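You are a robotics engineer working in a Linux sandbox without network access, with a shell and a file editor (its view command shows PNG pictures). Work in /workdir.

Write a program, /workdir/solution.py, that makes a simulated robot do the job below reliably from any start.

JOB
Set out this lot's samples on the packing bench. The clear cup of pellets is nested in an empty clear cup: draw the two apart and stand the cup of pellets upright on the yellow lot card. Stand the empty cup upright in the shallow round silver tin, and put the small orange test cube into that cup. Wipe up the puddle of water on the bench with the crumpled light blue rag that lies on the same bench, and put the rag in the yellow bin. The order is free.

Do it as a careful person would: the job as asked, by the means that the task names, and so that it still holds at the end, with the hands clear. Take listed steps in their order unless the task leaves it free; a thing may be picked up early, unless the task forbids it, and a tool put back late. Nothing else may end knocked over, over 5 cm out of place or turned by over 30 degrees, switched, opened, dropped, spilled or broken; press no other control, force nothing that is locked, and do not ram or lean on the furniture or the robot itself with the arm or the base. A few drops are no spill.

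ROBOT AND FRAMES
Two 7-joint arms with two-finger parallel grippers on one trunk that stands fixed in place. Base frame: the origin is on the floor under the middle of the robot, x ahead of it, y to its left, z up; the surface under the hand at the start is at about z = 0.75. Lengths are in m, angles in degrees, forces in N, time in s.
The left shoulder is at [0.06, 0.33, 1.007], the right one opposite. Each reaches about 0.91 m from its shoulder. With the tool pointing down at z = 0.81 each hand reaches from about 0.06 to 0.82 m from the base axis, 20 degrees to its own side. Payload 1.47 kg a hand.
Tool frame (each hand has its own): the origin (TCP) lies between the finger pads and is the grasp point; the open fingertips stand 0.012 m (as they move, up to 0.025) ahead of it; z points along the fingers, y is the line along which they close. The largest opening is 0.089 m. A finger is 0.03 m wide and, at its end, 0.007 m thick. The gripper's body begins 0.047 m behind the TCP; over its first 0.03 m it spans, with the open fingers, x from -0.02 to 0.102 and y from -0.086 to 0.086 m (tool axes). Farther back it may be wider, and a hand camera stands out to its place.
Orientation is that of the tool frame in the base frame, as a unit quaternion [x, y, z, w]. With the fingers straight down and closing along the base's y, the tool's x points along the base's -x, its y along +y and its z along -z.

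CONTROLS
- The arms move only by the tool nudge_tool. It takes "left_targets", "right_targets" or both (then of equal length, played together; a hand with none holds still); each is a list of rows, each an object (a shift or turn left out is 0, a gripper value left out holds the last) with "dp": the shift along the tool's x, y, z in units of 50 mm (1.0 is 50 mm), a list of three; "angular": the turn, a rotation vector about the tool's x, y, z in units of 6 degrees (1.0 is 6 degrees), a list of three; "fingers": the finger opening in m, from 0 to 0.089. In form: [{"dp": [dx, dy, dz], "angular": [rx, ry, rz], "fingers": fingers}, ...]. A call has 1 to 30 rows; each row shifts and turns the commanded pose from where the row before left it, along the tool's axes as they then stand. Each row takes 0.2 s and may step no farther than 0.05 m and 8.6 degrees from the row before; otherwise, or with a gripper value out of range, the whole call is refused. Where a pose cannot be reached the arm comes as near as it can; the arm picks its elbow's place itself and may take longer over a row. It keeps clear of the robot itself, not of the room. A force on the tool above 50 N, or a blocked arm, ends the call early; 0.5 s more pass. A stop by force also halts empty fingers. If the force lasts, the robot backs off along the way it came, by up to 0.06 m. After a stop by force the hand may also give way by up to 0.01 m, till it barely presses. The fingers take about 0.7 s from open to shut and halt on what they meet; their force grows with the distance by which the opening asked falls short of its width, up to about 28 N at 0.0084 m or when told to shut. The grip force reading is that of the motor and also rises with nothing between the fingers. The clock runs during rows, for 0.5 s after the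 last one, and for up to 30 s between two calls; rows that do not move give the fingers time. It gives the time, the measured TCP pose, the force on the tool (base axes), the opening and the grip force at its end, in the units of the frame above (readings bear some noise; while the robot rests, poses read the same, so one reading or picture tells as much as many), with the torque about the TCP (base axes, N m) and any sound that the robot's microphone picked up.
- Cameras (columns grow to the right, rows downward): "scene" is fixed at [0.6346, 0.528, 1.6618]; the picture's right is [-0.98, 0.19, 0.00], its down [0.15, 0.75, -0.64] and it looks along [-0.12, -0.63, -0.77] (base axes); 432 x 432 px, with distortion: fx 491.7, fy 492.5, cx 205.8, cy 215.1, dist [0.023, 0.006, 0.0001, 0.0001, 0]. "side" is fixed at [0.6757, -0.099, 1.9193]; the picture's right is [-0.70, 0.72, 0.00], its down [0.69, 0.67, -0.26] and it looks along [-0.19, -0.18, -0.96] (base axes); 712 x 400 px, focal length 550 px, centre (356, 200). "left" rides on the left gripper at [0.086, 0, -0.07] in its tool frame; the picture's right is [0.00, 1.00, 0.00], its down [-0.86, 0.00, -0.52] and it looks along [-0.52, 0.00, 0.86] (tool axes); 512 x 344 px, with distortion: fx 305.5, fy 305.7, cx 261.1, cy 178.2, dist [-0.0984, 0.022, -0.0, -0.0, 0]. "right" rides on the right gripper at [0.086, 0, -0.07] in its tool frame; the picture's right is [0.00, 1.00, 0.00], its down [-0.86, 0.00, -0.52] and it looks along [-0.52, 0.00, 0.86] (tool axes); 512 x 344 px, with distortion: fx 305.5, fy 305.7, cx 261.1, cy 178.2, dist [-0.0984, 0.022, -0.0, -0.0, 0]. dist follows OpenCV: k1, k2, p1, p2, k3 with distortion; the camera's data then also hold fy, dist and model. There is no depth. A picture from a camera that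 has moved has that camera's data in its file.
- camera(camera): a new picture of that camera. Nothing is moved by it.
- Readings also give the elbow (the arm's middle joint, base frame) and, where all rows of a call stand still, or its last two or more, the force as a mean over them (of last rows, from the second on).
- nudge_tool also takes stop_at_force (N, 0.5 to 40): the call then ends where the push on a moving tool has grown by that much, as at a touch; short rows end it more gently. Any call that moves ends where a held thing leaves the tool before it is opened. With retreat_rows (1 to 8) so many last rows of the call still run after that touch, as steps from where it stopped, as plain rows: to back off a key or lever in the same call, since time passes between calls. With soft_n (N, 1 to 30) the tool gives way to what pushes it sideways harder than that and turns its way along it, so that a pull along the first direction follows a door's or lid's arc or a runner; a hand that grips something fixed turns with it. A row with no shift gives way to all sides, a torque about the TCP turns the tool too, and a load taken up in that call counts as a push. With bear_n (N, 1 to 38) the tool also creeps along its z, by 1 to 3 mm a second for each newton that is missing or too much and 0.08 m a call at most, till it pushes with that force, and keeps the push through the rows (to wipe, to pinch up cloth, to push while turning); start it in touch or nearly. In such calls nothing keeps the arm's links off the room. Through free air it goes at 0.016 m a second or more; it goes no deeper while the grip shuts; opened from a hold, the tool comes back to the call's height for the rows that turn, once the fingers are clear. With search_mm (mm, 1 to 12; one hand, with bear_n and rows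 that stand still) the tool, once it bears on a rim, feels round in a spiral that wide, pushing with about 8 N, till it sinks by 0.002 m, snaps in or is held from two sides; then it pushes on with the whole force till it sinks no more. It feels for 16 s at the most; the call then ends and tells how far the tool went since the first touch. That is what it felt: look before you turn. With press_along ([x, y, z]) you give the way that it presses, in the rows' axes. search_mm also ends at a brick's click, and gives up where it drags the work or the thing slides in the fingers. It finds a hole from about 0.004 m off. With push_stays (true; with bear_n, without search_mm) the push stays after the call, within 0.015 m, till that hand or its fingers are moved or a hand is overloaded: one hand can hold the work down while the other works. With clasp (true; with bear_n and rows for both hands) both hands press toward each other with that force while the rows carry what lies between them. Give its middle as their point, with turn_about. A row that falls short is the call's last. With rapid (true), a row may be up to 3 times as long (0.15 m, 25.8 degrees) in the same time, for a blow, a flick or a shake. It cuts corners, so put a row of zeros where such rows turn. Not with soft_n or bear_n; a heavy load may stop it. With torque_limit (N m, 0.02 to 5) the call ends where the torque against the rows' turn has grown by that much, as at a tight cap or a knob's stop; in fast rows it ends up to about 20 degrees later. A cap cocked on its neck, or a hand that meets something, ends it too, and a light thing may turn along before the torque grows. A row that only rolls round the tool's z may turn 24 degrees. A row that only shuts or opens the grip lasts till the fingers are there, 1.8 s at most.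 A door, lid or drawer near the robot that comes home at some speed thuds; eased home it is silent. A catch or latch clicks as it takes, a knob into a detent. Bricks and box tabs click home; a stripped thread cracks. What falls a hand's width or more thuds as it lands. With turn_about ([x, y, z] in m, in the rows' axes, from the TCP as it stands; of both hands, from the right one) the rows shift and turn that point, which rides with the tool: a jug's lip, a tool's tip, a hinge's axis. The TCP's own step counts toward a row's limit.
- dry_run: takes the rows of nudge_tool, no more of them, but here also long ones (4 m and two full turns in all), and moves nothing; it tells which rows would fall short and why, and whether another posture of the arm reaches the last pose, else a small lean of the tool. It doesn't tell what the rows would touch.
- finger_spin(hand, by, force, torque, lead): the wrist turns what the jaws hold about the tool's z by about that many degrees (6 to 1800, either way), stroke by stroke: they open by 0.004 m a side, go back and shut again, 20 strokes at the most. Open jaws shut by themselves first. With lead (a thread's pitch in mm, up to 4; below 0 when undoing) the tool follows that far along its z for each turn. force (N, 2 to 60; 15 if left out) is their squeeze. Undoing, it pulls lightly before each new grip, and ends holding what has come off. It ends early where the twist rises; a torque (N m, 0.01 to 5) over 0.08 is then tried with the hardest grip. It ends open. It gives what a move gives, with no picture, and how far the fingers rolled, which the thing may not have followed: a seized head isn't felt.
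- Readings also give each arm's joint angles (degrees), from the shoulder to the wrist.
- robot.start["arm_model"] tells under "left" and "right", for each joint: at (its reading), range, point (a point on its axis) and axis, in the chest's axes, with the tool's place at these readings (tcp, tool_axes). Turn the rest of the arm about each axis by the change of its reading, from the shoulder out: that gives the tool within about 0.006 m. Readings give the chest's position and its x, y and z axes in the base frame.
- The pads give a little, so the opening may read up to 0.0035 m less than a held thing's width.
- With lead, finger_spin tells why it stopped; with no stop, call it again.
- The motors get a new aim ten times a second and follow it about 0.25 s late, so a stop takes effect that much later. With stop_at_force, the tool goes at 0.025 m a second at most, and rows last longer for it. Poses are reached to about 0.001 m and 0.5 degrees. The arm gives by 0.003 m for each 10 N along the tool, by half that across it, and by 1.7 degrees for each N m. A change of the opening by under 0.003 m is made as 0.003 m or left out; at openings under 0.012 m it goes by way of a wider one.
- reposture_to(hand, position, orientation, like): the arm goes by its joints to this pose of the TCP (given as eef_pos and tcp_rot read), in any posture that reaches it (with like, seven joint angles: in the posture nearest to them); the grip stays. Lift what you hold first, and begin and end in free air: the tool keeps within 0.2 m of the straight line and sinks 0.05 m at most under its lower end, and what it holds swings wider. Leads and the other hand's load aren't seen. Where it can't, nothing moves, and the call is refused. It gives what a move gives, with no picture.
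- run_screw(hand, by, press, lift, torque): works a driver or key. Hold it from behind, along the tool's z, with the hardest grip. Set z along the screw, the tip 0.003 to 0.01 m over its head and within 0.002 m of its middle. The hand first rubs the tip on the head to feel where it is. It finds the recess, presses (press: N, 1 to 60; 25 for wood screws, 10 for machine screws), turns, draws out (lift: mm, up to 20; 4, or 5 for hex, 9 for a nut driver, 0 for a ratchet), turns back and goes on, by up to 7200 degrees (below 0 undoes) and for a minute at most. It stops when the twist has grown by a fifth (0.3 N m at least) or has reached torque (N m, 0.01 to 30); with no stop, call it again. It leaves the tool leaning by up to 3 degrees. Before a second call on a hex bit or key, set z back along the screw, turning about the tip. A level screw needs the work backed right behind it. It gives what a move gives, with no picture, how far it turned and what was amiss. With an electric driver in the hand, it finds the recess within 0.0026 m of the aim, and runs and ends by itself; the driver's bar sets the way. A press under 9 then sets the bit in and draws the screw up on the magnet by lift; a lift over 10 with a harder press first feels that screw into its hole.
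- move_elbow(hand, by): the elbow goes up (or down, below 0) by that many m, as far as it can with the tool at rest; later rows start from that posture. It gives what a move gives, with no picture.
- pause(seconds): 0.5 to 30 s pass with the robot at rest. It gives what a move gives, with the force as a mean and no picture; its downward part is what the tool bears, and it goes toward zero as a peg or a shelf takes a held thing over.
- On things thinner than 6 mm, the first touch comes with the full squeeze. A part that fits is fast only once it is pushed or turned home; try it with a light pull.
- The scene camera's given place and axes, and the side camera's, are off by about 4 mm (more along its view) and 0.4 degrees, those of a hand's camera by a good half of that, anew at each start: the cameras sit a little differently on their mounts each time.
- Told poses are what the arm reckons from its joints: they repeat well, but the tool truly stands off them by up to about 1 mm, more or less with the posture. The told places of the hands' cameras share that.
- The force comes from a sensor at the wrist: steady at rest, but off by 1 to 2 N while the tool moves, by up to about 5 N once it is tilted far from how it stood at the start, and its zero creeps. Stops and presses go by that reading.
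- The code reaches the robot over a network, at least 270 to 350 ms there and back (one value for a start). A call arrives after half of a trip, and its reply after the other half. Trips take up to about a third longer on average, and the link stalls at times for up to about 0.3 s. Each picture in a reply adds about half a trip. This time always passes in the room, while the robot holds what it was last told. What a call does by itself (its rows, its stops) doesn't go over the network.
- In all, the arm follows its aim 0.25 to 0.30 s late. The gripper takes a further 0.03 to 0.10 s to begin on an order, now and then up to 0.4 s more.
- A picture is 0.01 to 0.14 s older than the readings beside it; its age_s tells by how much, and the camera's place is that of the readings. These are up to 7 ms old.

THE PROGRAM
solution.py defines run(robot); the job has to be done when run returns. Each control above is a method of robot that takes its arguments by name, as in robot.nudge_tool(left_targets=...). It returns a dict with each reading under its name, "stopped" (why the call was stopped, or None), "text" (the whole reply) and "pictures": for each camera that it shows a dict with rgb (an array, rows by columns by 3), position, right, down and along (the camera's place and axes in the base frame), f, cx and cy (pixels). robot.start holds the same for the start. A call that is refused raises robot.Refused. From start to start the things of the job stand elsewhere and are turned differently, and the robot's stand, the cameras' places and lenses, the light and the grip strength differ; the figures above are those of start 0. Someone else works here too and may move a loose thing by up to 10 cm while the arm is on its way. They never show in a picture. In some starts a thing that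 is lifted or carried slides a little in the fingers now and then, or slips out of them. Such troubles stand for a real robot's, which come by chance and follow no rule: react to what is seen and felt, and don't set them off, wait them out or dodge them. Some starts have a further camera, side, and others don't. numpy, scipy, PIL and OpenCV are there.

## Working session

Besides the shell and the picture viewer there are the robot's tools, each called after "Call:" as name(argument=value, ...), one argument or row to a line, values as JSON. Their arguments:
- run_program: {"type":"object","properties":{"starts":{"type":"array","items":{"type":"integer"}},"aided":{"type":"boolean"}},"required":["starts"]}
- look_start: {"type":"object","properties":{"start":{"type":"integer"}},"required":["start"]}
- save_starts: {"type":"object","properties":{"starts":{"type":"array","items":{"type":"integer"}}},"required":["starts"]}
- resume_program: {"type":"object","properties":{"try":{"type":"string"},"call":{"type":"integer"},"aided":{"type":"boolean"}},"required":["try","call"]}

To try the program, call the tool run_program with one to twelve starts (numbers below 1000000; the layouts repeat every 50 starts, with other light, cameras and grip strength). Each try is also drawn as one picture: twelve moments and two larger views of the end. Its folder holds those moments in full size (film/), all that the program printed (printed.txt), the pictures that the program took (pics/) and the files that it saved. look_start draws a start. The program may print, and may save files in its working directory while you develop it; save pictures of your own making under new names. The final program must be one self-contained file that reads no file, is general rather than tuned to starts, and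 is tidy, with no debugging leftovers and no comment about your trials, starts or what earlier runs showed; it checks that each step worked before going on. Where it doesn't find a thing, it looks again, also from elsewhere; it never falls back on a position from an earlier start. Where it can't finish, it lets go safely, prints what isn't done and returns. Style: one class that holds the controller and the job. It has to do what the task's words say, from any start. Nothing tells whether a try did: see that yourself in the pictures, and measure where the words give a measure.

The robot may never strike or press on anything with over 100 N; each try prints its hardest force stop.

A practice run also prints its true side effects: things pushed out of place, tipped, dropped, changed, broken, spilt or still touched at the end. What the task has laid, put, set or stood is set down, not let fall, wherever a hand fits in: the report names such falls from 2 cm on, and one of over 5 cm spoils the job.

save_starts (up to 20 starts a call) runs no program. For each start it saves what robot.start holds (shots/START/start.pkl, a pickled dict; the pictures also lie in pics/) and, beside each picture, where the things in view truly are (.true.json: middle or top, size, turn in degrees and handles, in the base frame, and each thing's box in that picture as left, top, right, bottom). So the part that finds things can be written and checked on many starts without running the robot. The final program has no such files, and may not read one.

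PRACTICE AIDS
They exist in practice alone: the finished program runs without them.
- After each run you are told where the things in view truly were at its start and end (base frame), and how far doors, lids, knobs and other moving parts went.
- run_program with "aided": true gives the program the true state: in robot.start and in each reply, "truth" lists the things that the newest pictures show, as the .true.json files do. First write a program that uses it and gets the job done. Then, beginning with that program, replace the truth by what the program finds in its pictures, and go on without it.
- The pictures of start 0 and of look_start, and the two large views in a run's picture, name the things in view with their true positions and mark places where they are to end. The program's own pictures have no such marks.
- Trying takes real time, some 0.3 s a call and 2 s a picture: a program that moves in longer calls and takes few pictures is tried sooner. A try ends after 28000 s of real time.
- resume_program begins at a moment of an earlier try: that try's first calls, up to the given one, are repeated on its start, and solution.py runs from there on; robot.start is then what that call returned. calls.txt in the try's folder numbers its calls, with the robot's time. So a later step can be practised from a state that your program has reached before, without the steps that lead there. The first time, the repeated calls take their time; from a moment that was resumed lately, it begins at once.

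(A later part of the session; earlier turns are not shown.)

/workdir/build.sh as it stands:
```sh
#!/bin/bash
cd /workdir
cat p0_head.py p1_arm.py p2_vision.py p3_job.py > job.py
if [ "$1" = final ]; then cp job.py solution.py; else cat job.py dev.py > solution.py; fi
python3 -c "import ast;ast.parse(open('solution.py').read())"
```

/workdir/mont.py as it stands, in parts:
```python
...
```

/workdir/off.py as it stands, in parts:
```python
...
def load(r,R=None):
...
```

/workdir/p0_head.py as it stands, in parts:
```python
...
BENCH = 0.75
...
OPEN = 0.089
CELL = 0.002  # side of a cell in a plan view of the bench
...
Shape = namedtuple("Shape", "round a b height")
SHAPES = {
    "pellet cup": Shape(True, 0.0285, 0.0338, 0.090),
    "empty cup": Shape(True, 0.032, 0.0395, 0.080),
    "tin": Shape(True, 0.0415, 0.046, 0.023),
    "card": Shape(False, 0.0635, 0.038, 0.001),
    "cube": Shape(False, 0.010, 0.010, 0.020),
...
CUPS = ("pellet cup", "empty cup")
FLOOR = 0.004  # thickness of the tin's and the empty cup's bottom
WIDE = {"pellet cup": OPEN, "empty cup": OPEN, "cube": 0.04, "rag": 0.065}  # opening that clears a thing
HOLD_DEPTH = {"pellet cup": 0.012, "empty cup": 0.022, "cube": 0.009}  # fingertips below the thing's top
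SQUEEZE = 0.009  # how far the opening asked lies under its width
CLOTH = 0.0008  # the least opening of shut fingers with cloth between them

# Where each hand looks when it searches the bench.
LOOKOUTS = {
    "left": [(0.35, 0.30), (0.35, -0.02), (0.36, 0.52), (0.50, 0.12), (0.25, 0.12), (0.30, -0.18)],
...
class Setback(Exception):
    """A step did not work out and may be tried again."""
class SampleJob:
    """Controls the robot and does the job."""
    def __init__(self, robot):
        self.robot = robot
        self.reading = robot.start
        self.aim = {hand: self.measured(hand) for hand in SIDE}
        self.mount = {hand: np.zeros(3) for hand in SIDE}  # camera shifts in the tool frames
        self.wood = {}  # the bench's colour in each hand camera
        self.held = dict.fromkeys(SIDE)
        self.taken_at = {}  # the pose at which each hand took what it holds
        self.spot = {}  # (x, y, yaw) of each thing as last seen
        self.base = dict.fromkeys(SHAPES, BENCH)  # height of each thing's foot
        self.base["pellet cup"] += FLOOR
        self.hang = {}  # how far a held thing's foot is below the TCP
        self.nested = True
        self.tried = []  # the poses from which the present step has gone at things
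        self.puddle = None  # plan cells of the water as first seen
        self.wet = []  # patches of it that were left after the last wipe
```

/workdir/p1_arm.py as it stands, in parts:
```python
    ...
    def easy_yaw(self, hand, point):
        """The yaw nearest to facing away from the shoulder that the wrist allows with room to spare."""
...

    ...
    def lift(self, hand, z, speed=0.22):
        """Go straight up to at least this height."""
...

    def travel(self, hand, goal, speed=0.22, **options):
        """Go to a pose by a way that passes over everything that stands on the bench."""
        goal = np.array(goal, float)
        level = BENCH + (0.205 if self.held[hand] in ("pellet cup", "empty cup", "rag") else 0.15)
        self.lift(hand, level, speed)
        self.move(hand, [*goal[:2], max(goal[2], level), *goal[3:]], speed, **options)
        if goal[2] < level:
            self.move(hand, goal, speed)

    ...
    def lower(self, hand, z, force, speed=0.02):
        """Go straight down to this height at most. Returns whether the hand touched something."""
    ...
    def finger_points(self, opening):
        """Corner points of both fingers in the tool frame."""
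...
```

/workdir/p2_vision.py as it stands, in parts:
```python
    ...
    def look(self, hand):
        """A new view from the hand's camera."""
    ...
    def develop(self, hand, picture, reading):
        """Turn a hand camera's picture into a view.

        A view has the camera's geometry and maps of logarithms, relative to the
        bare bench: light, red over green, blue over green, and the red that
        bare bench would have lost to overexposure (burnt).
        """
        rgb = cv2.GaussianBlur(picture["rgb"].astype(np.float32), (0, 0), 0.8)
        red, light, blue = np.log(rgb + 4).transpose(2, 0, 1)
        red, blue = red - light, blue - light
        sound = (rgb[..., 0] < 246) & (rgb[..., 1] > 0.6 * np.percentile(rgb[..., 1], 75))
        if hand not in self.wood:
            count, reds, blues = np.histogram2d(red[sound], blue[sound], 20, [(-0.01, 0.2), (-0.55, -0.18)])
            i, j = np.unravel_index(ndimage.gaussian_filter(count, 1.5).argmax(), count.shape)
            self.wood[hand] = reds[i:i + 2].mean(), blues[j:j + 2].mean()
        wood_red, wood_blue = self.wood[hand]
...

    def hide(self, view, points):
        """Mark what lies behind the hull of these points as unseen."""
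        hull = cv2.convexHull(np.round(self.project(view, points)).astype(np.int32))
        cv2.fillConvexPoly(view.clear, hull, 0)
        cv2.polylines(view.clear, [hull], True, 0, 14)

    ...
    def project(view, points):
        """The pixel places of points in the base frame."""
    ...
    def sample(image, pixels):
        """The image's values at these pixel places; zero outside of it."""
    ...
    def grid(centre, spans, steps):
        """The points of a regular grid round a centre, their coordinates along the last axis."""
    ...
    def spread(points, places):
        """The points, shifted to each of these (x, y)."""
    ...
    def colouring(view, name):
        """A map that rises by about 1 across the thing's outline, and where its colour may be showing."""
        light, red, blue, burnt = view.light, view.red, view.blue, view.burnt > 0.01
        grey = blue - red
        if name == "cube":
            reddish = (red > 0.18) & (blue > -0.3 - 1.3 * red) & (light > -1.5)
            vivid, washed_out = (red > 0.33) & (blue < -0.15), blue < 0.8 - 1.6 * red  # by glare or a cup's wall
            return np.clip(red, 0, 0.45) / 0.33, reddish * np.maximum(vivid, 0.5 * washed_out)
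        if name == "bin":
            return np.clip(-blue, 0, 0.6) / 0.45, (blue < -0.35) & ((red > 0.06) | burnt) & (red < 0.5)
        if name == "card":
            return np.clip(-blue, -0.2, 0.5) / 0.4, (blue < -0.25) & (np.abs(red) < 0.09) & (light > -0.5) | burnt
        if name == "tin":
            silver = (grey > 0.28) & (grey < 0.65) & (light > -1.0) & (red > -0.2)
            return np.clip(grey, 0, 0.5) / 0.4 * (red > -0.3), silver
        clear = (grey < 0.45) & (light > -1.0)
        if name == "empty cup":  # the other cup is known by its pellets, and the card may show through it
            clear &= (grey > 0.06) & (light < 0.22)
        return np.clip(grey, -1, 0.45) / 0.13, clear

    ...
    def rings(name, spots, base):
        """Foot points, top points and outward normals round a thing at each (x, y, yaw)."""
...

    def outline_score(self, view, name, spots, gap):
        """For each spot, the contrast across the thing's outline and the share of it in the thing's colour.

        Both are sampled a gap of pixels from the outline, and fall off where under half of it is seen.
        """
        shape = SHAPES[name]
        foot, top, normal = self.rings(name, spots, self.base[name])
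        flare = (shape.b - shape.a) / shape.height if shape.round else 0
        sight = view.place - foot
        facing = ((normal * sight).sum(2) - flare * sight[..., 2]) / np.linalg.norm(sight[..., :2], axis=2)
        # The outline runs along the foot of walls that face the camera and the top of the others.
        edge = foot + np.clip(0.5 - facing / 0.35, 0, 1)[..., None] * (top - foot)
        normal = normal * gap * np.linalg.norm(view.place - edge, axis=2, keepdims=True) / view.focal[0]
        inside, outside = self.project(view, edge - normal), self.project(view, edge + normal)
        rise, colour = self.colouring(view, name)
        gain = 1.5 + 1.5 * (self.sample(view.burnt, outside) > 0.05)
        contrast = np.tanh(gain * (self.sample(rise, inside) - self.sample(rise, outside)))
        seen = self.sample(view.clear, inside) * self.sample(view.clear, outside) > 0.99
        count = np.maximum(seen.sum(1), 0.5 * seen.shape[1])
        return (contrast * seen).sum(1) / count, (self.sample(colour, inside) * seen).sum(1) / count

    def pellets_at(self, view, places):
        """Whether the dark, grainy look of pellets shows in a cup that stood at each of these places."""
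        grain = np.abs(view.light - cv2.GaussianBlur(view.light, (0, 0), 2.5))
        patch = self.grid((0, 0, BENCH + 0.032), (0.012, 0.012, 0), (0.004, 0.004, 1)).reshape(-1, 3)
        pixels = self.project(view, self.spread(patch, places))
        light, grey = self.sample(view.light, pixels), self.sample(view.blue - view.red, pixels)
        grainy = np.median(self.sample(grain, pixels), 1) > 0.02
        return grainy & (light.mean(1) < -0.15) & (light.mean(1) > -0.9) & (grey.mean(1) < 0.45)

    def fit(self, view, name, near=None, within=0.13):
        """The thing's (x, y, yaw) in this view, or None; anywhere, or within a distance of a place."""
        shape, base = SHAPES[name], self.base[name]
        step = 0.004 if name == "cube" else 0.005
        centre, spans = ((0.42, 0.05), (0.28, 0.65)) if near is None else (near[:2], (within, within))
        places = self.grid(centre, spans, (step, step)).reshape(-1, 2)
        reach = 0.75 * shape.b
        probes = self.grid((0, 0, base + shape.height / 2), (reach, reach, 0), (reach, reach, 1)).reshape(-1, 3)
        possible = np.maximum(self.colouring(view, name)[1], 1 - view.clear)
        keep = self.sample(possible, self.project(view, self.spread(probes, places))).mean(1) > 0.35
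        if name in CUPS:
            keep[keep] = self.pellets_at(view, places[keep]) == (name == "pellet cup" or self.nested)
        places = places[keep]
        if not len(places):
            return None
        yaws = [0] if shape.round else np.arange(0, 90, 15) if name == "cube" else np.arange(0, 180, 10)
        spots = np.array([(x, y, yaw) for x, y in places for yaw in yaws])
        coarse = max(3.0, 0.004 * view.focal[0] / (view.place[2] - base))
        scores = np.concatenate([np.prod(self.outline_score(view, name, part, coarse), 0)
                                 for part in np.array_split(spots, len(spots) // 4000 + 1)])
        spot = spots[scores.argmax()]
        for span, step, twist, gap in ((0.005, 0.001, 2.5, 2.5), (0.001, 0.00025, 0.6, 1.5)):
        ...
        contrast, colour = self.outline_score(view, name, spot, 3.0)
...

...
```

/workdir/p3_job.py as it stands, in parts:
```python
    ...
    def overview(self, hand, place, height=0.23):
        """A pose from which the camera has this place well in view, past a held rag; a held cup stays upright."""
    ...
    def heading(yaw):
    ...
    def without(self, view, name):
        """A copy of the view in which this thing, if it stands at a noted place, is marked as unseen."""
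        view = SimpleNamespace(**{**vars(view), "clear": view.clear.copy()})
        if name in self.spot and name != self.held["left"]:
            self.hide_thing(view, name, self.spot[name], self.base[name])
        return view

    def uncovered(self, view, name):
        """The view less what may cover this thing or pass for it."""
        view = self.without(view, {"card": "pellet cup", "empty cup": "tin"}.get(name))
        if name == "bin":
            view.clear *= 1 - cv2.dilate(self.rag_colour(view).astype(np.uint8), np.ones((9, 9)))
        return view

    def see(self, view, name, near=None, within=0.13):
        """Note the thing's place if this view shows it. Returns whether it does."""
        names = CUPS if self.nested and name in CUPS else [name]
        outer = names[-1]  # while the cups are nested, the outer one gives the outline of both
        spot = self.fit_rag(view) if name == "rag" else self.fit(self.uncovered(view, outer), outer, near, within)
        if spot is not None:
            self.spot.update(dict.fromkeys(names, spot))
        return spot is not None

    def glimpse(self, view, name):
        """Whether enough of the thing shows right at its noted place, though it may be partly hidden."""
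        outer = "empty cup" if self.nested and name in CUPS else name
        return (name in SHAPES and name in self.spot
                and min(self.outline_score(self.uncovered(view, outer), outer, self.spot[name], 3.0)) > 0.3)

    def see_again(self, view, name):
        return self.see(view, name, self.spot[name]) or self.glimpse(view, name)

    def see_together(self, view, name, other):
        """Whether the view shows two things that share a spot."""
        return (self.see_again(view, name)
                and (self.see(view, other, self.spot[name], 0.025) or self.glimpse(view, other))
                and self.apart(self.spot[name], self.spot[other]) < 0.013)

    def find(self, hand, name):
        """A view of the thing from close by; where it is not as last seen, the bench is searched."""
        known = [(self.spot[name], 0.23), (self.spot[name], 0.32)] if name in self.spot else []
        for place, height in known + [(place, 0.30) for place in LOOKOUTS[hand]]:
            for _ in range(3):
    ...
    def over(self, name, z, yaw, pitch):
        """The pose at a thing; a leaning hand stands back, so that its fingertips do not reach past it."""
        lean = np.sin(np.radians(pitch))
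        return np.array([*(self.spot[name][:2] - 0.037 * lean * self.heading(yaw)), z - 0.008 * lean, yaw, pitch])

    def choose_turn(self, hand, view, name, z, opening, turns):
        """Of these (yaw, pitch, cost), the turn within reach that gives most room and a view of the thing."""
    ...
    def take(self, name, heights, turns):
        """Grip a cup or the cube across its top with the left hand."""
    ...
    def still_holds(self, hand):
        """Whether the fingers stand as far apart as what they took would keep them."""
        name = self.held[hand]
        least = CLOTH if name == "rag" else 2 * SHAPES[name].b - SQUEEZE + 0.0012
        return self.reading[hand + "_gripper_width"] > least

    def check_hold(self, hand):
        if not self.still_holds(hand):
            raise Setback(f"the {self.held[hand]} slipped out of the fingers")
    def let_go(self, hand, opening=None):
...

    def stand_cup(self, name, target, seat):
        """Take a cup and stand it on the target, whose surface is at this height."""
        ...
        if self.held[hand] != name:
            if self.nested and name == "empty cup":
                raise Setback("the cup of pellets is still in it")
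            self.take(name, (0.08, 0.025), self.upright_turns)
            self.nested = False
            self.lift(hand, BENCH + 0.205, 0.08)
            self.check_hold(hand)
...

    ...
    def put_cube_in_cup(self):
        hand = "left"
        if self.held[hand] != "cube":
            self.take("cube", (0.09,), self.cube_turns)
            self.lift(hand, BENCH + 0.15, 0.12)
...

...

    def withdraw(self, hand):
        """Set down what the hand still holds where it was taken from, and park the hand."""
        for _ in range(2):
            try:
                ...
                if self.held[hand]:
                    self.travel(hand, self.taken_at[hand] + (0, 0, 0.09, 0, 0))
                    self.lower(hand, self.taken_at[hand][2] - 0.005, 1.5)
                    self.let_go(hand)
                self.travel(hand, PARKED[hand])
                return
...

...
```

View /workdir/v/show.png

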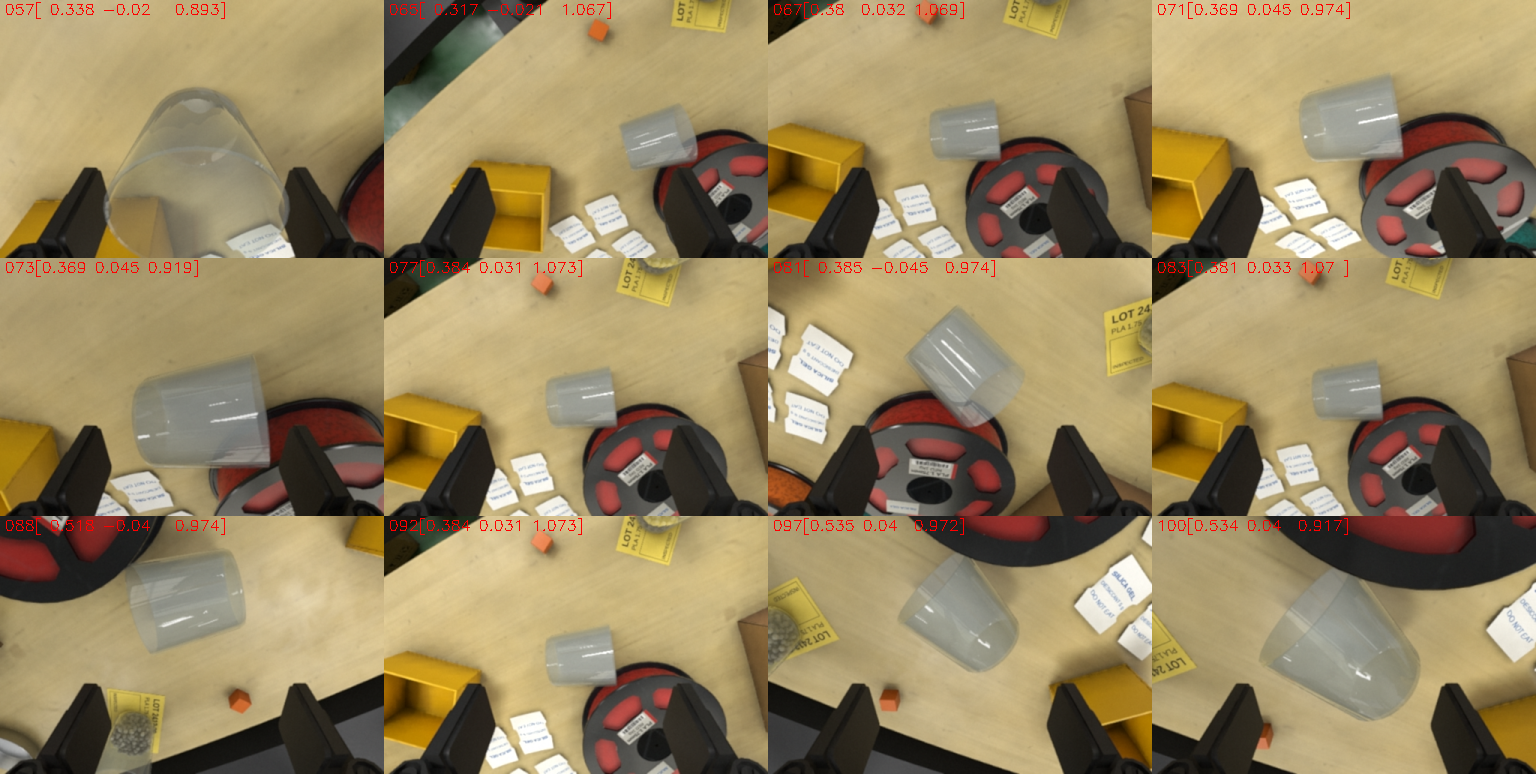

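Call:
save_starts(
  starts=[63705,700001,700102,700203,700304,700405,700506,700607,700708,700809,700910,701011,701112,701213,701314,701415,701516,701617,701718,701819],
)

```text
shots/63705: start.pkl, pics/000_scene.true.json, pics/000_right.true.json, pics/000_left.true.json, pics/000_side.true.json
shots/700001: start.pkl, pics/000_scene.true.json, pics/000_right.true.json, pics/000_left.true.json, pics/000_side.true.json
shots/700102: start.pkl, pics/000_scene.true.json, pics/000_right.true.json, pics/000_left.true.json, pics/000_side.true.json
shots/700203: start.pkl, pics/000_scene.true.json, pics/000_right.true.json, pics/000_left.true.json, pics/000_side.true.json
shots/700304: start.pkl, pics/000_scene.true.json, pics/000_right.true.json, pics/000_left.true.json, pics/000_side.true.json
shots/700405: start.pkl, pics/000_scene.true.json, pics/000_right.true.json, pics/000_left.true.json, pics/000_side.true.json
shots/700506: start.pkl, pics/000_scene.true.json, pics/000_right.true.json, pics/000_left.true.json, pics/000_side.true.json
shots/700607: start.pkl, pics/000_scene.true.json, pics/000_right.true.json, pics/000_left.true.json, pics/000_side.true.json
shots/700708: start.pkl, pics/000_scene.true.json, pics/000_right.true.json, pics/000_left.true.json, pics/000_side.true.json
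shots/700809: start.pkl, pics/000_scene.true.json, pics/000_right.true.json, pics/000_left.true.json, pics/000_side.true.json
shots/700910: start.pkl, pics/000_scene.true.json, pics/000_right.true.json, pics/000_left.true.json, pics/000_side.true.json
shots/701011: start.pkl, pics/000_scene.true.json, pics/000_right.true.json, pics/000_left.true.json, pics/000_side.true.json
shots/701112: start.pkl, pics/000_scene.true.json, pics/000_right.true.json, pics/000_left.true.json, pics/000_side.true.json
shots/701213: start.pkl, pics/000_scene.true.json, pics/000_right.true.json, pics/000_left.true.json, pics/000_side.true.json
shots/701314: start.pkl, pics/000_scene.true.json, pics/000_right.true.json, pics/000_left.true.json, pics/000_side.true.json
shots/701415: start.pkl, pics/000_scene.true.json, pics/000_right.true.json, pics/000_left.true.json, pics/000_side.true.json
shots/701516: start.pkl, pics/000_scene.true.json, pics/000_right.true.json, pics/000_left.true.json, pics/000_side.true.json
shots/701617: start.pkl, pics/000_scene.true.json, pics/000_right.true.json, pics/000_left.true.json, pics/000_side.true.json
shots/701718: start.pkl, pics/000_scene.true.json, pics/000_right.true.json, pics/000_left.true.json, pics/000_side.true.json
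shots/701819: start.pkl, pics/000_scene.true.json, pics/000_right.true.json, pics/000_left.true.json, pics/000_side.true.json
```

Call:
save_starts(
  starts=[701920,702021,702122,702223,702324,702425,702526,702627,702728,702829,702930,703031,703132,703233,703334,703435,703536,703637,703738,703839],
)

```text
shots/701920: start.pkl, pics/000_scene.true.json, pics/000_right.true.json, pics/000_left.true.json, pics/000_side.true.json
shots/702021: start.pkl, pics/000_scene.true.json, pics/000_right.true.json, pics/000_left.true.json, pics/000_side.true.json
shots/702122: start.pkl, pics/000_scene.true.json, pics/000_right.true.json, pics/000_left.true.json, pics/000_side.true.json
shots/702223: start.pkl, pics/000_scene.true.json, pics/000_right.true.json, pics/000_left.true.json, pics/000_side.true.json
shots/702324: start.pkl, pics/000_scene.true.json, pics/000_right.true.json, pics/000_left.true.json, pics/000_side.true.json
shots/702425: start.pkl, pics/000_scene.true.json, pics/000_right.true.json, pics/000_left.true.json, pics/000_side.true.json
shots/702526: start.pkl, pics/000_scene.true.json, pics/000_right.true.json, pics/000_left.true.json, pics/000_side.true.json
shots/702627: start.pkl, pics/000_scene.true.json, pics/000_right.true.json, pics/000_left.true.json, pics/000_side.true.json
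shots/702728: start.pkl, pics/000_scene.true.json, pics/000_right.true.json, pics/000_left.true.json, pics/000_side.true.json
shots/702829: start.pkl, pics/000_scene.true.json, pics/000_right.true.json, pics/000_left.true.json, pics/000_side.true.json
shots/702930: start.pkl, pics/000_scene.true.json, pics/000_right.true.json, pics/000_left.true.json, pics/000_side.true.json
shots/703031: start.pkl, pics/000_scene.true.json, pics/000_right.true.json, pics/000_left.true.json, pics/000_side.true.json
shots/703132: start.pkl, pics/000_scene.true.json, pics/000_right.true.json, pics/000_left.true.json, pics/000_side.true.json
shots/703233: start.pkl, pics/000_scene.true.json, pics/000_right.true.json, pics/000_left.true.json, pics/000_side.true.json
shots/703334: start.pkl, pics/000_scene.true.json, pics/000_right.true.json, pics/000_left.true.json, pics/000_side.true.json
shots/703435: start.pkl, pics/000_scene.true.json, pics/000_right.true.json, pics/000_left.true.json, pics/000_side.true.json
shots/703536: start.pkl, pics/000_scene.true.json, pics/000_right.true.json, pics/000_left.true.json, pics/000_side.true.json
shots/703637: start.pkl, pics/000_scene.true.json, pics/000_right.true.json, pics/000_left.true.json, pics/000_side.true.json
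shots/703738: start.pkl, pics/000_scene.true.json, pics/000_right.true.json, pics/000_left.true.json, pics/000_side.true.json
shots/703839: start.pkl, pics/000_scene.true.json, pics/000_right.true.json, pics/000_left.true.json, pics/000_side.true.json
```

```bash
cd /workdir && mv mont.py pm.py && ls __pycache__ | grep mont; grep -h "mont(" *.py | head -5 | cut -c1-200; cat show.py | head -20 | cut -c1-200
```

```text
mont(ims,int(sys.argv[1]),'v/show.png',1,labs)
    mont([np.ascontiguousarray(r['pic']['rgb'][:,:,::-1]) for r in S],int(sys.argv[2]),'v/show.png',float(sys.argv[3]),[f"{r['id']} {r['caller']}" for r in S])
mont(ims,2,'v/a.png',0.7)
mont(ims,3,'v/show.png')
import sys,pickle,cv2,numpy as np
from mont import mont
def recs(run):
    import glob
    f=glob.glob(f'/workdir/runs/{run}*/recs.pkl')[0] if not run.endswith('.pkl') else run
    R=pickle.load(open(f,'rb'))
    for r in R: r['pic']['rgb']=cv2.imdecode(r['pic']['png'],1)
    return R
if __name__=='__main__':
    R=recs(sys.argv[1]); ids=[int(a) for a in sys.argv[4:]]
    S=[r for i in ids for r in R if r['id']==i] if ids else R
    mont([np.ascontiguousarray(r['pic']['rgb'][:,:,::-1]) for r in S],int(sys.argv[2]),'v/show.png',float(sys.argv[3]),[f"{r['id']} {r['caller']}" for r in S])
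ls: cannot access '__pycache__': No such file or directory
```

```bash
cd /workdir && ls mont.py pm.py 2>&1; cat > mont.py <<'E'
import cv2,numpy as np
def mont(ims,cols,out,scale=1,labs=None):
    ims=[cv2.resize(im,None,fx=scale,fy=scale,interpolation=cv2.INTER_AREA) for im in ims]
    h,w=max(i.shape[0] for i in ims),max(i.shape[1] for i in ims)
    ims=[np.pad(i,((0,h-i.shape[0]),(0,w-i.shape[1]),(0,0))) for i in ims]
    for im,l in zip(ims,labs or []): cv2.putText(im,str(l),(4,14),0,0.5,(0,0,255),1)
    while len(ims)%cols: ims.append(np.zeros_like(ims[0]))
    cv2.imwrite(out,np.vstack([np.hstack(ims[i:i+cols]) for i in range(0,len(ims),cols)]))
E
cat > cams.py <<'E'
# bench colour, brightness, grain and sharpness of the hand cameras in the saved starts
import glob,json,cv2,numpy as np
from scipy import ndimage
def stats(f):
    j=json.load(open(f[:-3]+'json')); raw=cv2.imread(f)[...,::-1].astype(np.float32); rgb=cv2.GaussianBlur(raw,(0,0),0.8)
    r,l,b=np.log(rgb+4).transpose(2,0,1); r,b=r-l,b-l
    v,u=np.mgrid[:344,:512]; d=np.stack([(u-j['cx'])/j['f'],(v-j['cy'])/j['f'],np.ones(u.shape)],-1)@np.array([j['right'],j['down'],j['along']])
    p=j['position']+d*((0.75-j['position'][2])/d[...,2:])
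    s=(p[...,0]>0.3)&(p[...,0]<0.62)&(rgb[...,1]>0.6*np.percentile(rgb[...,1],75)); burnt=(rgb[...,0]>=246)[s].mean(); s&=rgb[...,0]<246
    c,rs,bs=np.histogram2d(r[s],b[s],(60,40),[(-0.2,0.4),(-0.7,-0.06)]); i,k=np.unravel_index(ndimage.gaussian_filter(c,1.5).argmax(),c.shape)
    R,B=rs[i:i+2].mean(),bs[k:k+2].mean(); w=s&(abs(r-R)<0.04)&(abs(b-B)<0.07)
    g=raw[...,1]; grain=np.median(abs(g-cv2.GaussianBlur(g,(0,0),1.5))[w])/np.median(g[w])
    G=cv2.GaussianBlur(g,(0,0),0.6); gr=lambda x:np.hypot(*np.gradient(x)); sharp=np.percentile(gr(G),99.7)/np.percentile(gr(cv2.GaussianBlur(g,(0,0),3)),99.7)
    return R,B,np.median(g[w]),burnt,grain*100,sharp
if __name__=='__main__':
    F=sorted(glob.glob('shots/*/pics/000_left.png')+glob.glob('shots/*/pics/000_right.png')+glob.glob('runs/02[23]_*/pics/000_left.png')+glob.glob('runs/02[23]_*/pics/000_right.png'))
    A=np.array([stats(f) for f in F]); np.set_printoptions(suppress=True,linewidth=150)
    print(len(A),'red blue green burnt grain sharp'); print(np.percentile(A,[0,1,5,50,95,99,100],axis=0).round(3))
    for k,n in enumerate('red blue green burnt grain sharp'.split()):
        o=np.argsort(A[:,k]); t=lambda I:' '.join('%s%s=%.2f'%(F[i].split('/')[1].split('start')[-1],F[i].split('_')[-1][0],A[i,k]) for i in I)
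        print(n,'low',t(o[:4]),'| high',t(o[-4:]))
E
python3 cams.py
```

```text
ls: cannot access 'mont.py': No such file or directory
pm.py
248 red blue green burnt grain sharp
[[ -0.075  -0.436  85.      0.      0.379   2.234]
 [  0.004  -0.412 123.41    0.      0.385   2.265]
 [  0.055  -0.388 137.35    0.      0.418   2.335]
 [  0.105  -0.34  157.      0.      0.613   2.82 ]
 [  0.155  -0.292 182.3     0.052   0.982   3.25 ]
 [  0.175  -0.268 197.77    0.132   1.119   3.416]
 [  0.195  -0.212 209.      0.804   1.229   3.476]]
red low 63705l=-0.07 63705l=-0.07 417057r=-0.00 701112l=0.02 | high 28r=0.18 12l=0.18 703839l=0.18 701213l=0.20
blue low 35r=-0.44 446332r=-0.42 702122l=-0.42 28l=-0.40 | high 701112l=-0.28 703637l=-0.26 63705l=-0.21 63705l=-0.21
green low 35l=85.00 38l=108.00 59r=122.00 0r=125.00 | high 700708l=193.00 52l=202.00 48l=203.00 44l=209.00
burnt low 135591l=0.00 184908r=0.00 484430l=0.00 645216l=0.00 | high 26l=0.10 703839l=0.16 52l=0.45 44l=0.80
grain low 58l=0.38 702526r=0.38 702425r=0.38 27l=0.39 | high 700809l=1.11 55r=1.13 702122r=1.13 35l=1.23
sharp low 702122l=2.23 223526l=2.24 702425r=2.26 58l=2.27 | high 442435r=3.39 688873r=3.44 702930r=3.47 703233r=3.48
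```

```bash
cd /workdir && for r in 023_start578929 023_start353884; do echo $r; grep -n -B4 -A2 pause runs/$r/calls.txt | head -8 | cut -d: -f2- | cut -d- -f2- | tr '\n' '|'; echo; done; python3 pm.py 023_start353884 4 86 112 left 8; cat inject.py
```

```text
023_start578929
44 80.0 s nudge_tool|45 80.3 s camera|46 82.8 s nudge_tool|47 85.2 s nudge_tool|48 87.0 s pause|49 88.5 s nudge_tool|50 90.2 s nudge_tool|-|
023_start353884
78 131.8 s camera|79 134.0 s nudge_tool|80 136.5 s nudge_tool|81 138.1 s nudge_tool|82 140.0 s pause|83 141.8 s nudge_tool|84 144.3 s nudge_tool|-|


# ======================= fault injection (development only) =======================
class Faulty(Dev):
    done=set()
    def drop(s,hand,tag):
        s.done.add(tag); name=s.held[hand]; s.tap.say('INJECT',tag); print('INJECT',tag,s.tap.n)
        s.grip(hand,WIDE[name]); s.grip(hand,0 if name=='rag' else 2*SHAPES[name].b-SQUEEZE)
        raise Setback('injected slip')
    def lift(s,hand,z,speed=0.22):
        name=s.held[hand]
        if False and name not in s.done:
            super().lift(hand,s.pose(hand)[2]+0.10,0.08); s.drop(hand,name)
        super().lift(hand,z,speed)
    def close_in(s,hand,name,*a):
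        h=s.held[hand]
        if h=='cube' and 'cube' not in s.done: p=s.pose(hand); p[:2]=(p[:2]+s.spot['tin'][:2])/2; s.move(hand,p); s.drop(hand,'cube')
        if False and 'rag3' not in s.done:
            p=s.pose(hand); p[:2]=(s.puddle.mean(0)*0.65+s.spot['bin'][:2]*0.35); s.move(hand,p); s.drop(hand,'rag3')
        return super().close_in(hand,name,*a)
    def wipe(s):
        if False: s.drop('right','rag1')
        return super().wipe()
    n=0
    def play(s,hand,poses,fingers=None,**o):
        r=super().play(hand,poses,fingers,**o)
        if 'bear_n' in o:
            s.n+=1
            if False: s.drop(hand,'rag2')
        return r
def run(robot):
    d=Faulty(robot)
    try: d.run()
    finally: pickle.dump(d.recs,open('recs.pkl','wb'))
```

View /workdir/v/show.png

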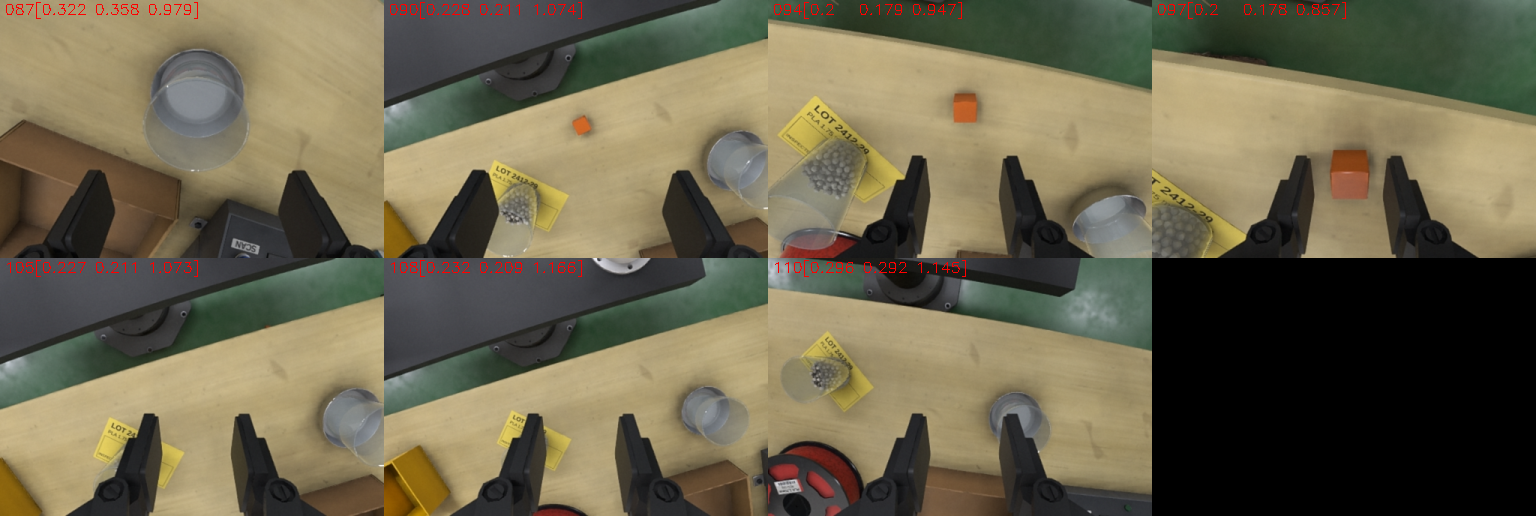

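```bash
cd /workdir && mkdir -p bak && cp p0_head.py p1_arm.py p2_vision.py p3_job.py solution.py bak/ && python3 - <<'E'
def sub(f,*pairs):
    s=open(f).read()
    for a,b in pairs:
        assert s.count(a)==1,(f,a,s.count(a)); s=s.replace(a,b)
    open(f,'w').write(s)

sub('p0_head.py',
('''    "tin": Shape(True''','''    "fallen cup": Shape(False, 0.040, 0.0355, 0.071),  # the empty cup on its side; its yaw is that of its mouth
    "tin": Shape(True'''),
('''WIDE = {"pellet cup": OPEN, "empty cup": OPEN, "cube": 0.04, "rag": 0.065}  # opening that clears a thing
HOLD_DEPTH = {"pellet cup": 0.012, "empty cup": 0.022, "cube": 0.009}  # fingertips below the thing's top
''','''# The opening that clears a thing, and how far the fingertips go below its top.
WIDE = {"pellet cup": OPEN, "empty cup": OPEN, "fallen cup": OPEN, "cube": 0.04, "rag": 0.065}
HOLD_DEPTH = {"pellet cup": 0.012, "empty cup": 0.022, "fallen cup": 0.048, "cube": 0.009}
'''),
('''
# Where each hand looks''','''LEAN = 42  # half of the swing that stands a fallen cup up
END = 0.027  # how far from its middle a fallen cup is gripped

# Where each hand looks'''),
('''        self.nested = True
''','''        self.nested = True
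        self.troubled = False  # whether there has been a setback, after which a cup may have fallen over
        self.tipped = False  # whether the empty cup was last seen on its side
'''))

sub('p1_arm.py',
('''(0.205 if self.held[hand] in ("pellet cup", "empty cup", "rag") else 0.15)''','''(0.15 if self.held[hand] in (None, "cube") else 0.205)'''))

s=open('p2_vision.py').read()
a=s.index('        rgb = cv2.GaussianBlur(picture'); b=s.index('    def hide(self')
s=s[:a]+'''        view = SimpleNamespace(
            tcp=np.array(reading[hand + "_eef_pos"]), opening=reading[hand + "_gripper_width"],
            tool=Rotation.from_quat(reading[hand + "_tcp_rot"]).as_matrix(),
            axes=np.array([picture["right"], picture["down"], picture["along"]]),
            focal=np.array([picture["f"], picture.get("fy", picture["f"])]),
            centre=np.array([picture["cx"], picture["cy"]]),
            dist=picture.get("dist", np.zeros(5)),
            clear=np.ones(picture["rgb"].shape[:2], np.float32))
        view.place = picture["position"] + view.tool @ self.mount[hand]
        for finger in self.finger_points(view.opening):
            self.hide(view, view.tcp + finger @ view.tool.T)
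        rgb = cv2.GaussianBlur(picture["rgb"].astype(np.float32), (0, 0), 0.8)
        red, light, blue = np.log(rgb + 4).transpose(2, 0, 1)
        red, blue = red - light, blue - light
        sound = (rgb[..., 0] < 246) & (rgb[..., 1] > 0.6 * np.percentile(rgb[..., 1], 75))
        if hand not in self.wood:
            self.wood[hand] = self.bench_colour(view, red, blue, sound)
        wood_red, wood_blue = self.wood[hand]
        bare = sound & (np.abs(red - wood_red) < 0.04) & (np.abs(blue - wood_blue) < 0.07)
        if bare.sum() > 2000:
            wood_red, wood_blue = np.median(red[bare]), np.median(blue[bare])
        red, view.blue = red - wood_red, blue - wood_blue
        lost_green = np.maximum(view.blue, 0) * (rgb[..., 1] > 246)
        view.burnt = np.maximum(lost_green - red, 0) * (rgb[..., 0] > 246)
        view.red = red + 0.25 * (rgb[..., 0] > 246) * (red > 0.08)  # reddish things lose their red first
        light = light + lost_green
        bare |= view.burnt > 0
        view.light = light - np.median(light[bare] if bare.any() else light)
        return view

    def bench_colour(self, view, red, blue, sound):
        """The commonest pair of red and blue among the sound pixels that show the front strip of the bench."""
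        pixels = self.project(view, self.grid((0.42, 0, BENCH), (0.12, 0.6, 0), (CELL, CELL, 1)))
        pixels = pixels[self.sample(sound, pixels) > 0.99]
        count, reds, blues = np.histogram2d(
            self.sample(red, pixels), self.sample(blue, pixels), (60, 35), [(-0.25, 0.35), (-0.75, -0.05)])
        i, j = np.unravel_index(ndimage.gaussian_filter(count, 1.5).argmax(), count.shape)
        return reds[i:i + 2].mean(), blues[j:j + 2].mean()

'''+s[b:]
a=s.index('    def outline_score('); b=s.index('    def pellets_at(')
s=s[:a]+'''    def standing_outline(self, view, name, spots, gap):
        """For each spot, the pixels a gap inside and outside of the outline of a thing that stands there."""
        shape = SHAPES[name]
        foot, top, normal = self.rings(name, spots, self.base[name])
        flare = (shape.b - shape.a) / shape.height if shape.round else 0
        sight = view.place - foot
        facing = ((normal * sight).sum(2) - flare * sight[..., 2]) / np.linalg.norm(sight[..., :2], axis=2)
        # The outline runs along the foot of walls that face the camera and the top of the others.
        edge = foot + np.clip(0.5 - facing / 0.35, 0, 1)[..., None] * (top - foot)
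        normal = normal * gap * np.linalg.norm(view.place - edge, axis=2, keepdims=True) / view.focal[0]
        return self.project(view, edge - normal), self.project(view, edge + normal)

    def lying_outline(self, view, name, spots, gap):
        """The same for the fallen cup, whose outline is the hull of its two rims."""
        spots = np.atleast_2d(spots)
        foot, top, _ = self.rings("empty cup", (0, 0, 0), -SHAPES[name].a)
        rims = Rotation.from_euler("y", 2 * LEAN, degrees=True).apply(np.vstack([foot[0], top[0]])[::3])
        turns = Rotation.from_euler("z", -spots[:, 2], degrees=True).as_matrix()
        pixels = self.project(view, self.spread(rims @ turns + (0, 0, BENCH + SHAPES[name].b), spots[:, :2]))
        middle = pixels.mean(1, keepdims=True)
        normals = self.heading(np.arange(0, 360, 2.5))
        rays = normals.T[::3]
        bounds = ((pixels - middle) @ normals).max(1)
        reach = np.stack([(bounds / np.maximum(ray @ normals, 1e-3)).min(1) for ray in rays], 1)[..., None]
        return middle + (reach - gap) * rays, middle + (reach + gap) * rays

    def outline_score(self, view, name, spots, gap):
        """For each spot, the contrast across the thing's outline and the share of it in the thing's colour.

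        Both are sampled a gap of pixels from the outline, and fall off where under half of it is seen.
        """
        outline = self.lying_outline if name == "fallen cup" else self.standing_outline
        inside, outside = outline(view, name, spots, gap)
        rise, colour = self.colouring(view, name)
        gain = 1.5 + 1.5 * (self.sample(view.burnt, outside) > 0.05)
        contrast = np.tanh(gain * (self.sample(rise, inside) - self.sample(rise, outside)))
        seen = self.sample(view.clear, inside) * self.sample(view.clear, outside) > 0.99
        count = np.maximum(seen.sum(1), 0.5 * seen.shape[1])
        return (contrast * seen).sum(1) / count, (self.sample(colour, inside) * seen).sum(1) / count

'''+s[b:]
open('p2_vision.py','w').write(s)
sub('p2_vision.py',
('''        if name == "empty cup":  # the other''','''        if name == "fallen cup":  # seen through both walls
            clear = (grey > 0.06) & (grey < 0.6) & (light > -1.0) & (light < 0.35)
        if name == "empty cup":  # the other'''),
('''        yaws = [0] if shape.round else np.arange(0, 90, 15) if name == "cube" else np.arange(0, 180, 10)
''','''        yaws = {"cube": range(0, 90, 15), "fallen cup": range(0, 360, 15)}.get(name, range(0, 180, 10))
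        yaws = [0] if shape.round else yaws
'''))

sub('p3_job.py',
('''{"card": "pellet cup", "empty cup": "tin"}''','''{"card": "pellet cup", "empty cup": "tin", "fallen cup": "tin"}'''),
('''        names = CUPS if self.nested and name in CUPS else [name]
''','''        if name == "fallen cup":
            return self.see_fallen_cup(view, near, within)
        names = CUPS if self.nested and name in CUPS else [name]
'''),
('''    def glimpse(self''','''    def see_fallen_cup(self, view, near, within):
        """Note the empty cup's place and whether it stands or lies, by the outline that fits better."""
        view = self.without(self.uncovered(view, "fallen cup"), "pellet cup")
        spots = {name: self.fit(view, name, near, within) for name in ("empty cup", "fallen cup")}
        scores = {name: self.outline_score(view, name, spot, 2.0)[0][0]
                  for name, spot in spots.items() if spot is not None}
        if scores:
            best = max(scores, key=scores.get)
            self.spot.update(dict.fromkeys(spots, spots[best]))
            self.tipped = best == "fallen cup"
        return bool(scores)

    def glimpse(self'''),
('''        """The pose at a thing; a leaning hand stands back, so that its fingertips do not reach past it."""
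''','''        """The pose at a thing; a leaning hand stands back, so that its fingertips do not reach past it."""
        if name == "fallen cup":  # it is gripped at the end that lies away from the camera
            return np.array([*(self.spot[name][:2] + END * self.heading(yaw)), z, yaw, pitch])
'''),
('''    def stand_cup(self''','''    def fallen_cup_turns(self):
        """Leaning over the fallen cup's mouth, or straight down at either of its ends."""
        mouth = self.spot["fallen cup"][2]
        return [(mouth, -LEAN, 0), (mouth, 0, 2), (mouth + 180, 0, 2)]

    def right_cup(self):
        """If the empty cup has fallen over, stand it up on the place where the cups were found.

        A hand that leans over the cup's mouth can swing it upright. Where there
        is no room to lean, the cup is first laid down on that place.
        """
        hand, name = "left", "fallen cup"
        for _ in range(4):
            self.spot[name] = self.spot["empty cup"]
            self.find(hand, name)
            if not self.tipped:
                return
            self.base["empty cup"] = BENCH
            self.travel(hand, self.overview(hand, self.nest))
            view = self.without(self.look(hand), name)
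            self.take(name, (0.07,), self.fallen_cup_turns)
            *_, yaw, pitch = self.pose(hand)
            by_foot = self.heading(yaw - self.spot[name][2])[0] < 0
            self.lift(hand, BENCH + 0.205, 0.08)
            self.check_hold(hand)
            self.spot[name] = self.spot["empty cup"] = self.nest
            easy = self.easy_yaw(hand, self.nest)
            if pitch < -LEAN / 2:
                z = BENCH + SHAPES[name].a + END
                yaw, pitch = self.choose_turn(hand, view, name, z, OPEN, [(yaw, LEAN, 0) for yaw in range(0, 360, 15)])
                pose = np.array([*self.nest[:2], z, yaw, pitch])
            else:
                z = BENCH + self.hang[name]
                turns = [(easy + swing, -LEAN, 0) for swing in range(0, 300, 15) if swing % 180 <= 120]
                mouth, _ = self.choose_turn(hand, view, name, z, OPEN, turns)
                pose = self.over(name, z, easy + (mouth - easy + 180 * by_foot + 1) % 360 - 1, 0)
            self.tried = []
            self.travel(hand, pose + (0, 0, 0.04, 0, 0))
            self.check_hold(hand)
            self.lower(hand, z - 0.012, 1.2, 0.01)
            self.let_go(hand)
        raise Setback("the empty cup lies on its side")

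    def stand_cup(self'''),
('''            if self.nested and name == "empty cup":
                raise Setback("the cup of pellets is still in it")
            self.take(name, (0.08, 0.025), self.upright_turns)
            self.nested = False
''','''            if name == "empty cup" and self.nested:
                raise Setback("the cup of pellets is still in it")
            if name == "empty cup" and self.troubled:
                self.right_cup()
            if target not in self.spot:
                self.find(hand, target)
            self.take(name, (0.08, 0.025), self.upright_turns)
            if self.nested:
                self.nested, self.nest = False, self.spot[name]
'''),
('''        if self.held[hand] != "cube":
''','''        if self.base["empty cup"] == BENCH:
            raise Setback("the empty cup is not in the tin")
        if self.held[hand] != "cube":
'''),
('''        name = self.held[hand]
        if name and not self.still_holds(hand):
            self.let_go(hand)
        if name == "pellet cup" and not self.held[hand]:
            self.travel(hand, self.overview(hand, self.spot["empty cup"]))
''','''        self.troubled = True
        if self.held[hand] and not self.still_holds(hand):
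            self.give_up(hand)

    def give_up(self, hand):
        """Let go short of the goal; the cup of pellets may then be back in the empty cup."""
        name = self.held[hand]
        self.let_go(hand)
        if name == "pellet cup":
            self.travel(hand, self.overview(hand, self.spot["empty cup"]))
'''),
('''    def withdraw(self, hand):
        """Set down what the hand still holds where it was taken from, and park the hand."""
''','''    def put_back(self, hand):
        """Set down what the hand holds where it was taken from."""
        self.travel(hand, self.taken_at[hand] + (0, 0, 0.09, 0, 0))
        self.lower(hand, self.taken_at[hand][2] - 0.005, 1.5)
        self.give_up(hand)

    def withdraw(self, hand):
        """Empty the hand and park it."""
'''),
('''                    self.travel(hand, self.taken_at[hand] + (0, 0, 0.09, 0, 0))
                    self.lower(hand, self.taken_at[hand][2] - 0.005, 1.5)
                    self.let_go(hand)
''','''                    self.put_back(hand)
'''),
('''        hand, name = "left", "fallen cup"
        for _ in range(4):
''','''        hand, name = "left", "fallen cup"
        if self.held[hand]:
            self.put_back(hand)
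        for _ in range(4):
'''))
sub('p0_head.py',('''        self.nested = True
''','''        self.nested = True
        self.nest = None  # where the nested cups stood
'''))
E
./build.sh && cat > t14.py <<'E'
# standing or lying? on the pictures of a final-build try
from off import *
import json
from scipy.spatial.transform import Rotation as Rot
def view_of(j,f,hand='left',opening=0.089):
    p=json.load(open(f[:-3]+'json')); p['rgb']=cv2.imread(f)[...,::-1]
    A=np.array([p['right'],p['down'],p['along']]); T=np.array([[0,1,0],[-0.857,0,-0.515],[-0.515,0,0.857]])
    R=Rot.from_matrix(A.T@T); tcp=np.array(p['position'])-R.apply([0.086,0,-0.07]); p['position']=np.array(p['position'])
    return j.develop(hand,p,{hand+'_eef_pos':tcp,hand+'_tcp_rot':R.as_quat(),hand+'_gripper_width':opening}),p
def blank():
    class X: start={h+k:v for h in('left','right') for k,v in(('_eef_pos',[0,0,0]),('_tcp_rot',[0,1,0,0]))}
    return SampleJob(X())
if __name__=='__main__':
    j=blank(); d='runs/023_start578929/pics/'; view_of(j,d+'003_left.png'); print(j.wood); j.nested=False; ims=[]
    for n in(50,65,67,71,73,77,81,88,97,100):
        f=sorted(glob.glob(d+'%03d_left.png'%n)) or sorted(glob.glob(d+'04[6-9]_left.png'))[-1:]
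        v,p=view_of(j,f[0]); t0=time.time(); o=[]
        for name in('empty cup','fallen cup'):
            s=j.fit(v,name,(0.42,-0.04)); o.append(None if s is None else (np.round(s,3).tolist(),np.round(np.ravel(j.outline_score(v,name,s,2.0)),2).tolist()))
        print(n,o,'%.1fs'%(time.time()-t0))
E
python3 t14.py
```

```text
{'left': (np.float64(0.10500000000000001), np.float64(-0.36))}
50 [([0.395, -0.08, 0.0], [0.94, 1.0]), ([0.399, -0.079, 10.0], [0.54, 0.72])] 1.2s
65 [([0.46, -0.008, 0.0], [0.56, 0.7]), ([0.46, -0.001, 72.6], [0.96, 0.92])] 1.2s
67 [([0.457, -0.003, 0.0], [0.61, 0.65]), ([0.46, -0.001, 71.9], [0.94, 0.96])] 1.6s
71 [None, ([0.46, -0.0, 74.4], [0.92, 0.96])] 1.6s
73 [None, ([0.462, 0.0, 74.4], [0.83, 0.89])] 1.8s
77 [([0.457, -0.002, 0.0], [0.62, 0.67]), ([0.459, -0.001, 73.1], [0.95, 0.99])] 1.5s
81 [None, ([0.46, -0.005, 72.5], [0.94, 0.91])] 1.0s
88 [None, ([0.467, -0.004, 73.1], [0.72, 0.87])] 1.1s
97 [None, ([0.464, 0.001, 74.4], [0.58, 0.94])] 1.5s
100 [None, ([0.463, 0.001, 73.8], [0.55, 0.94])] 1.6s
```

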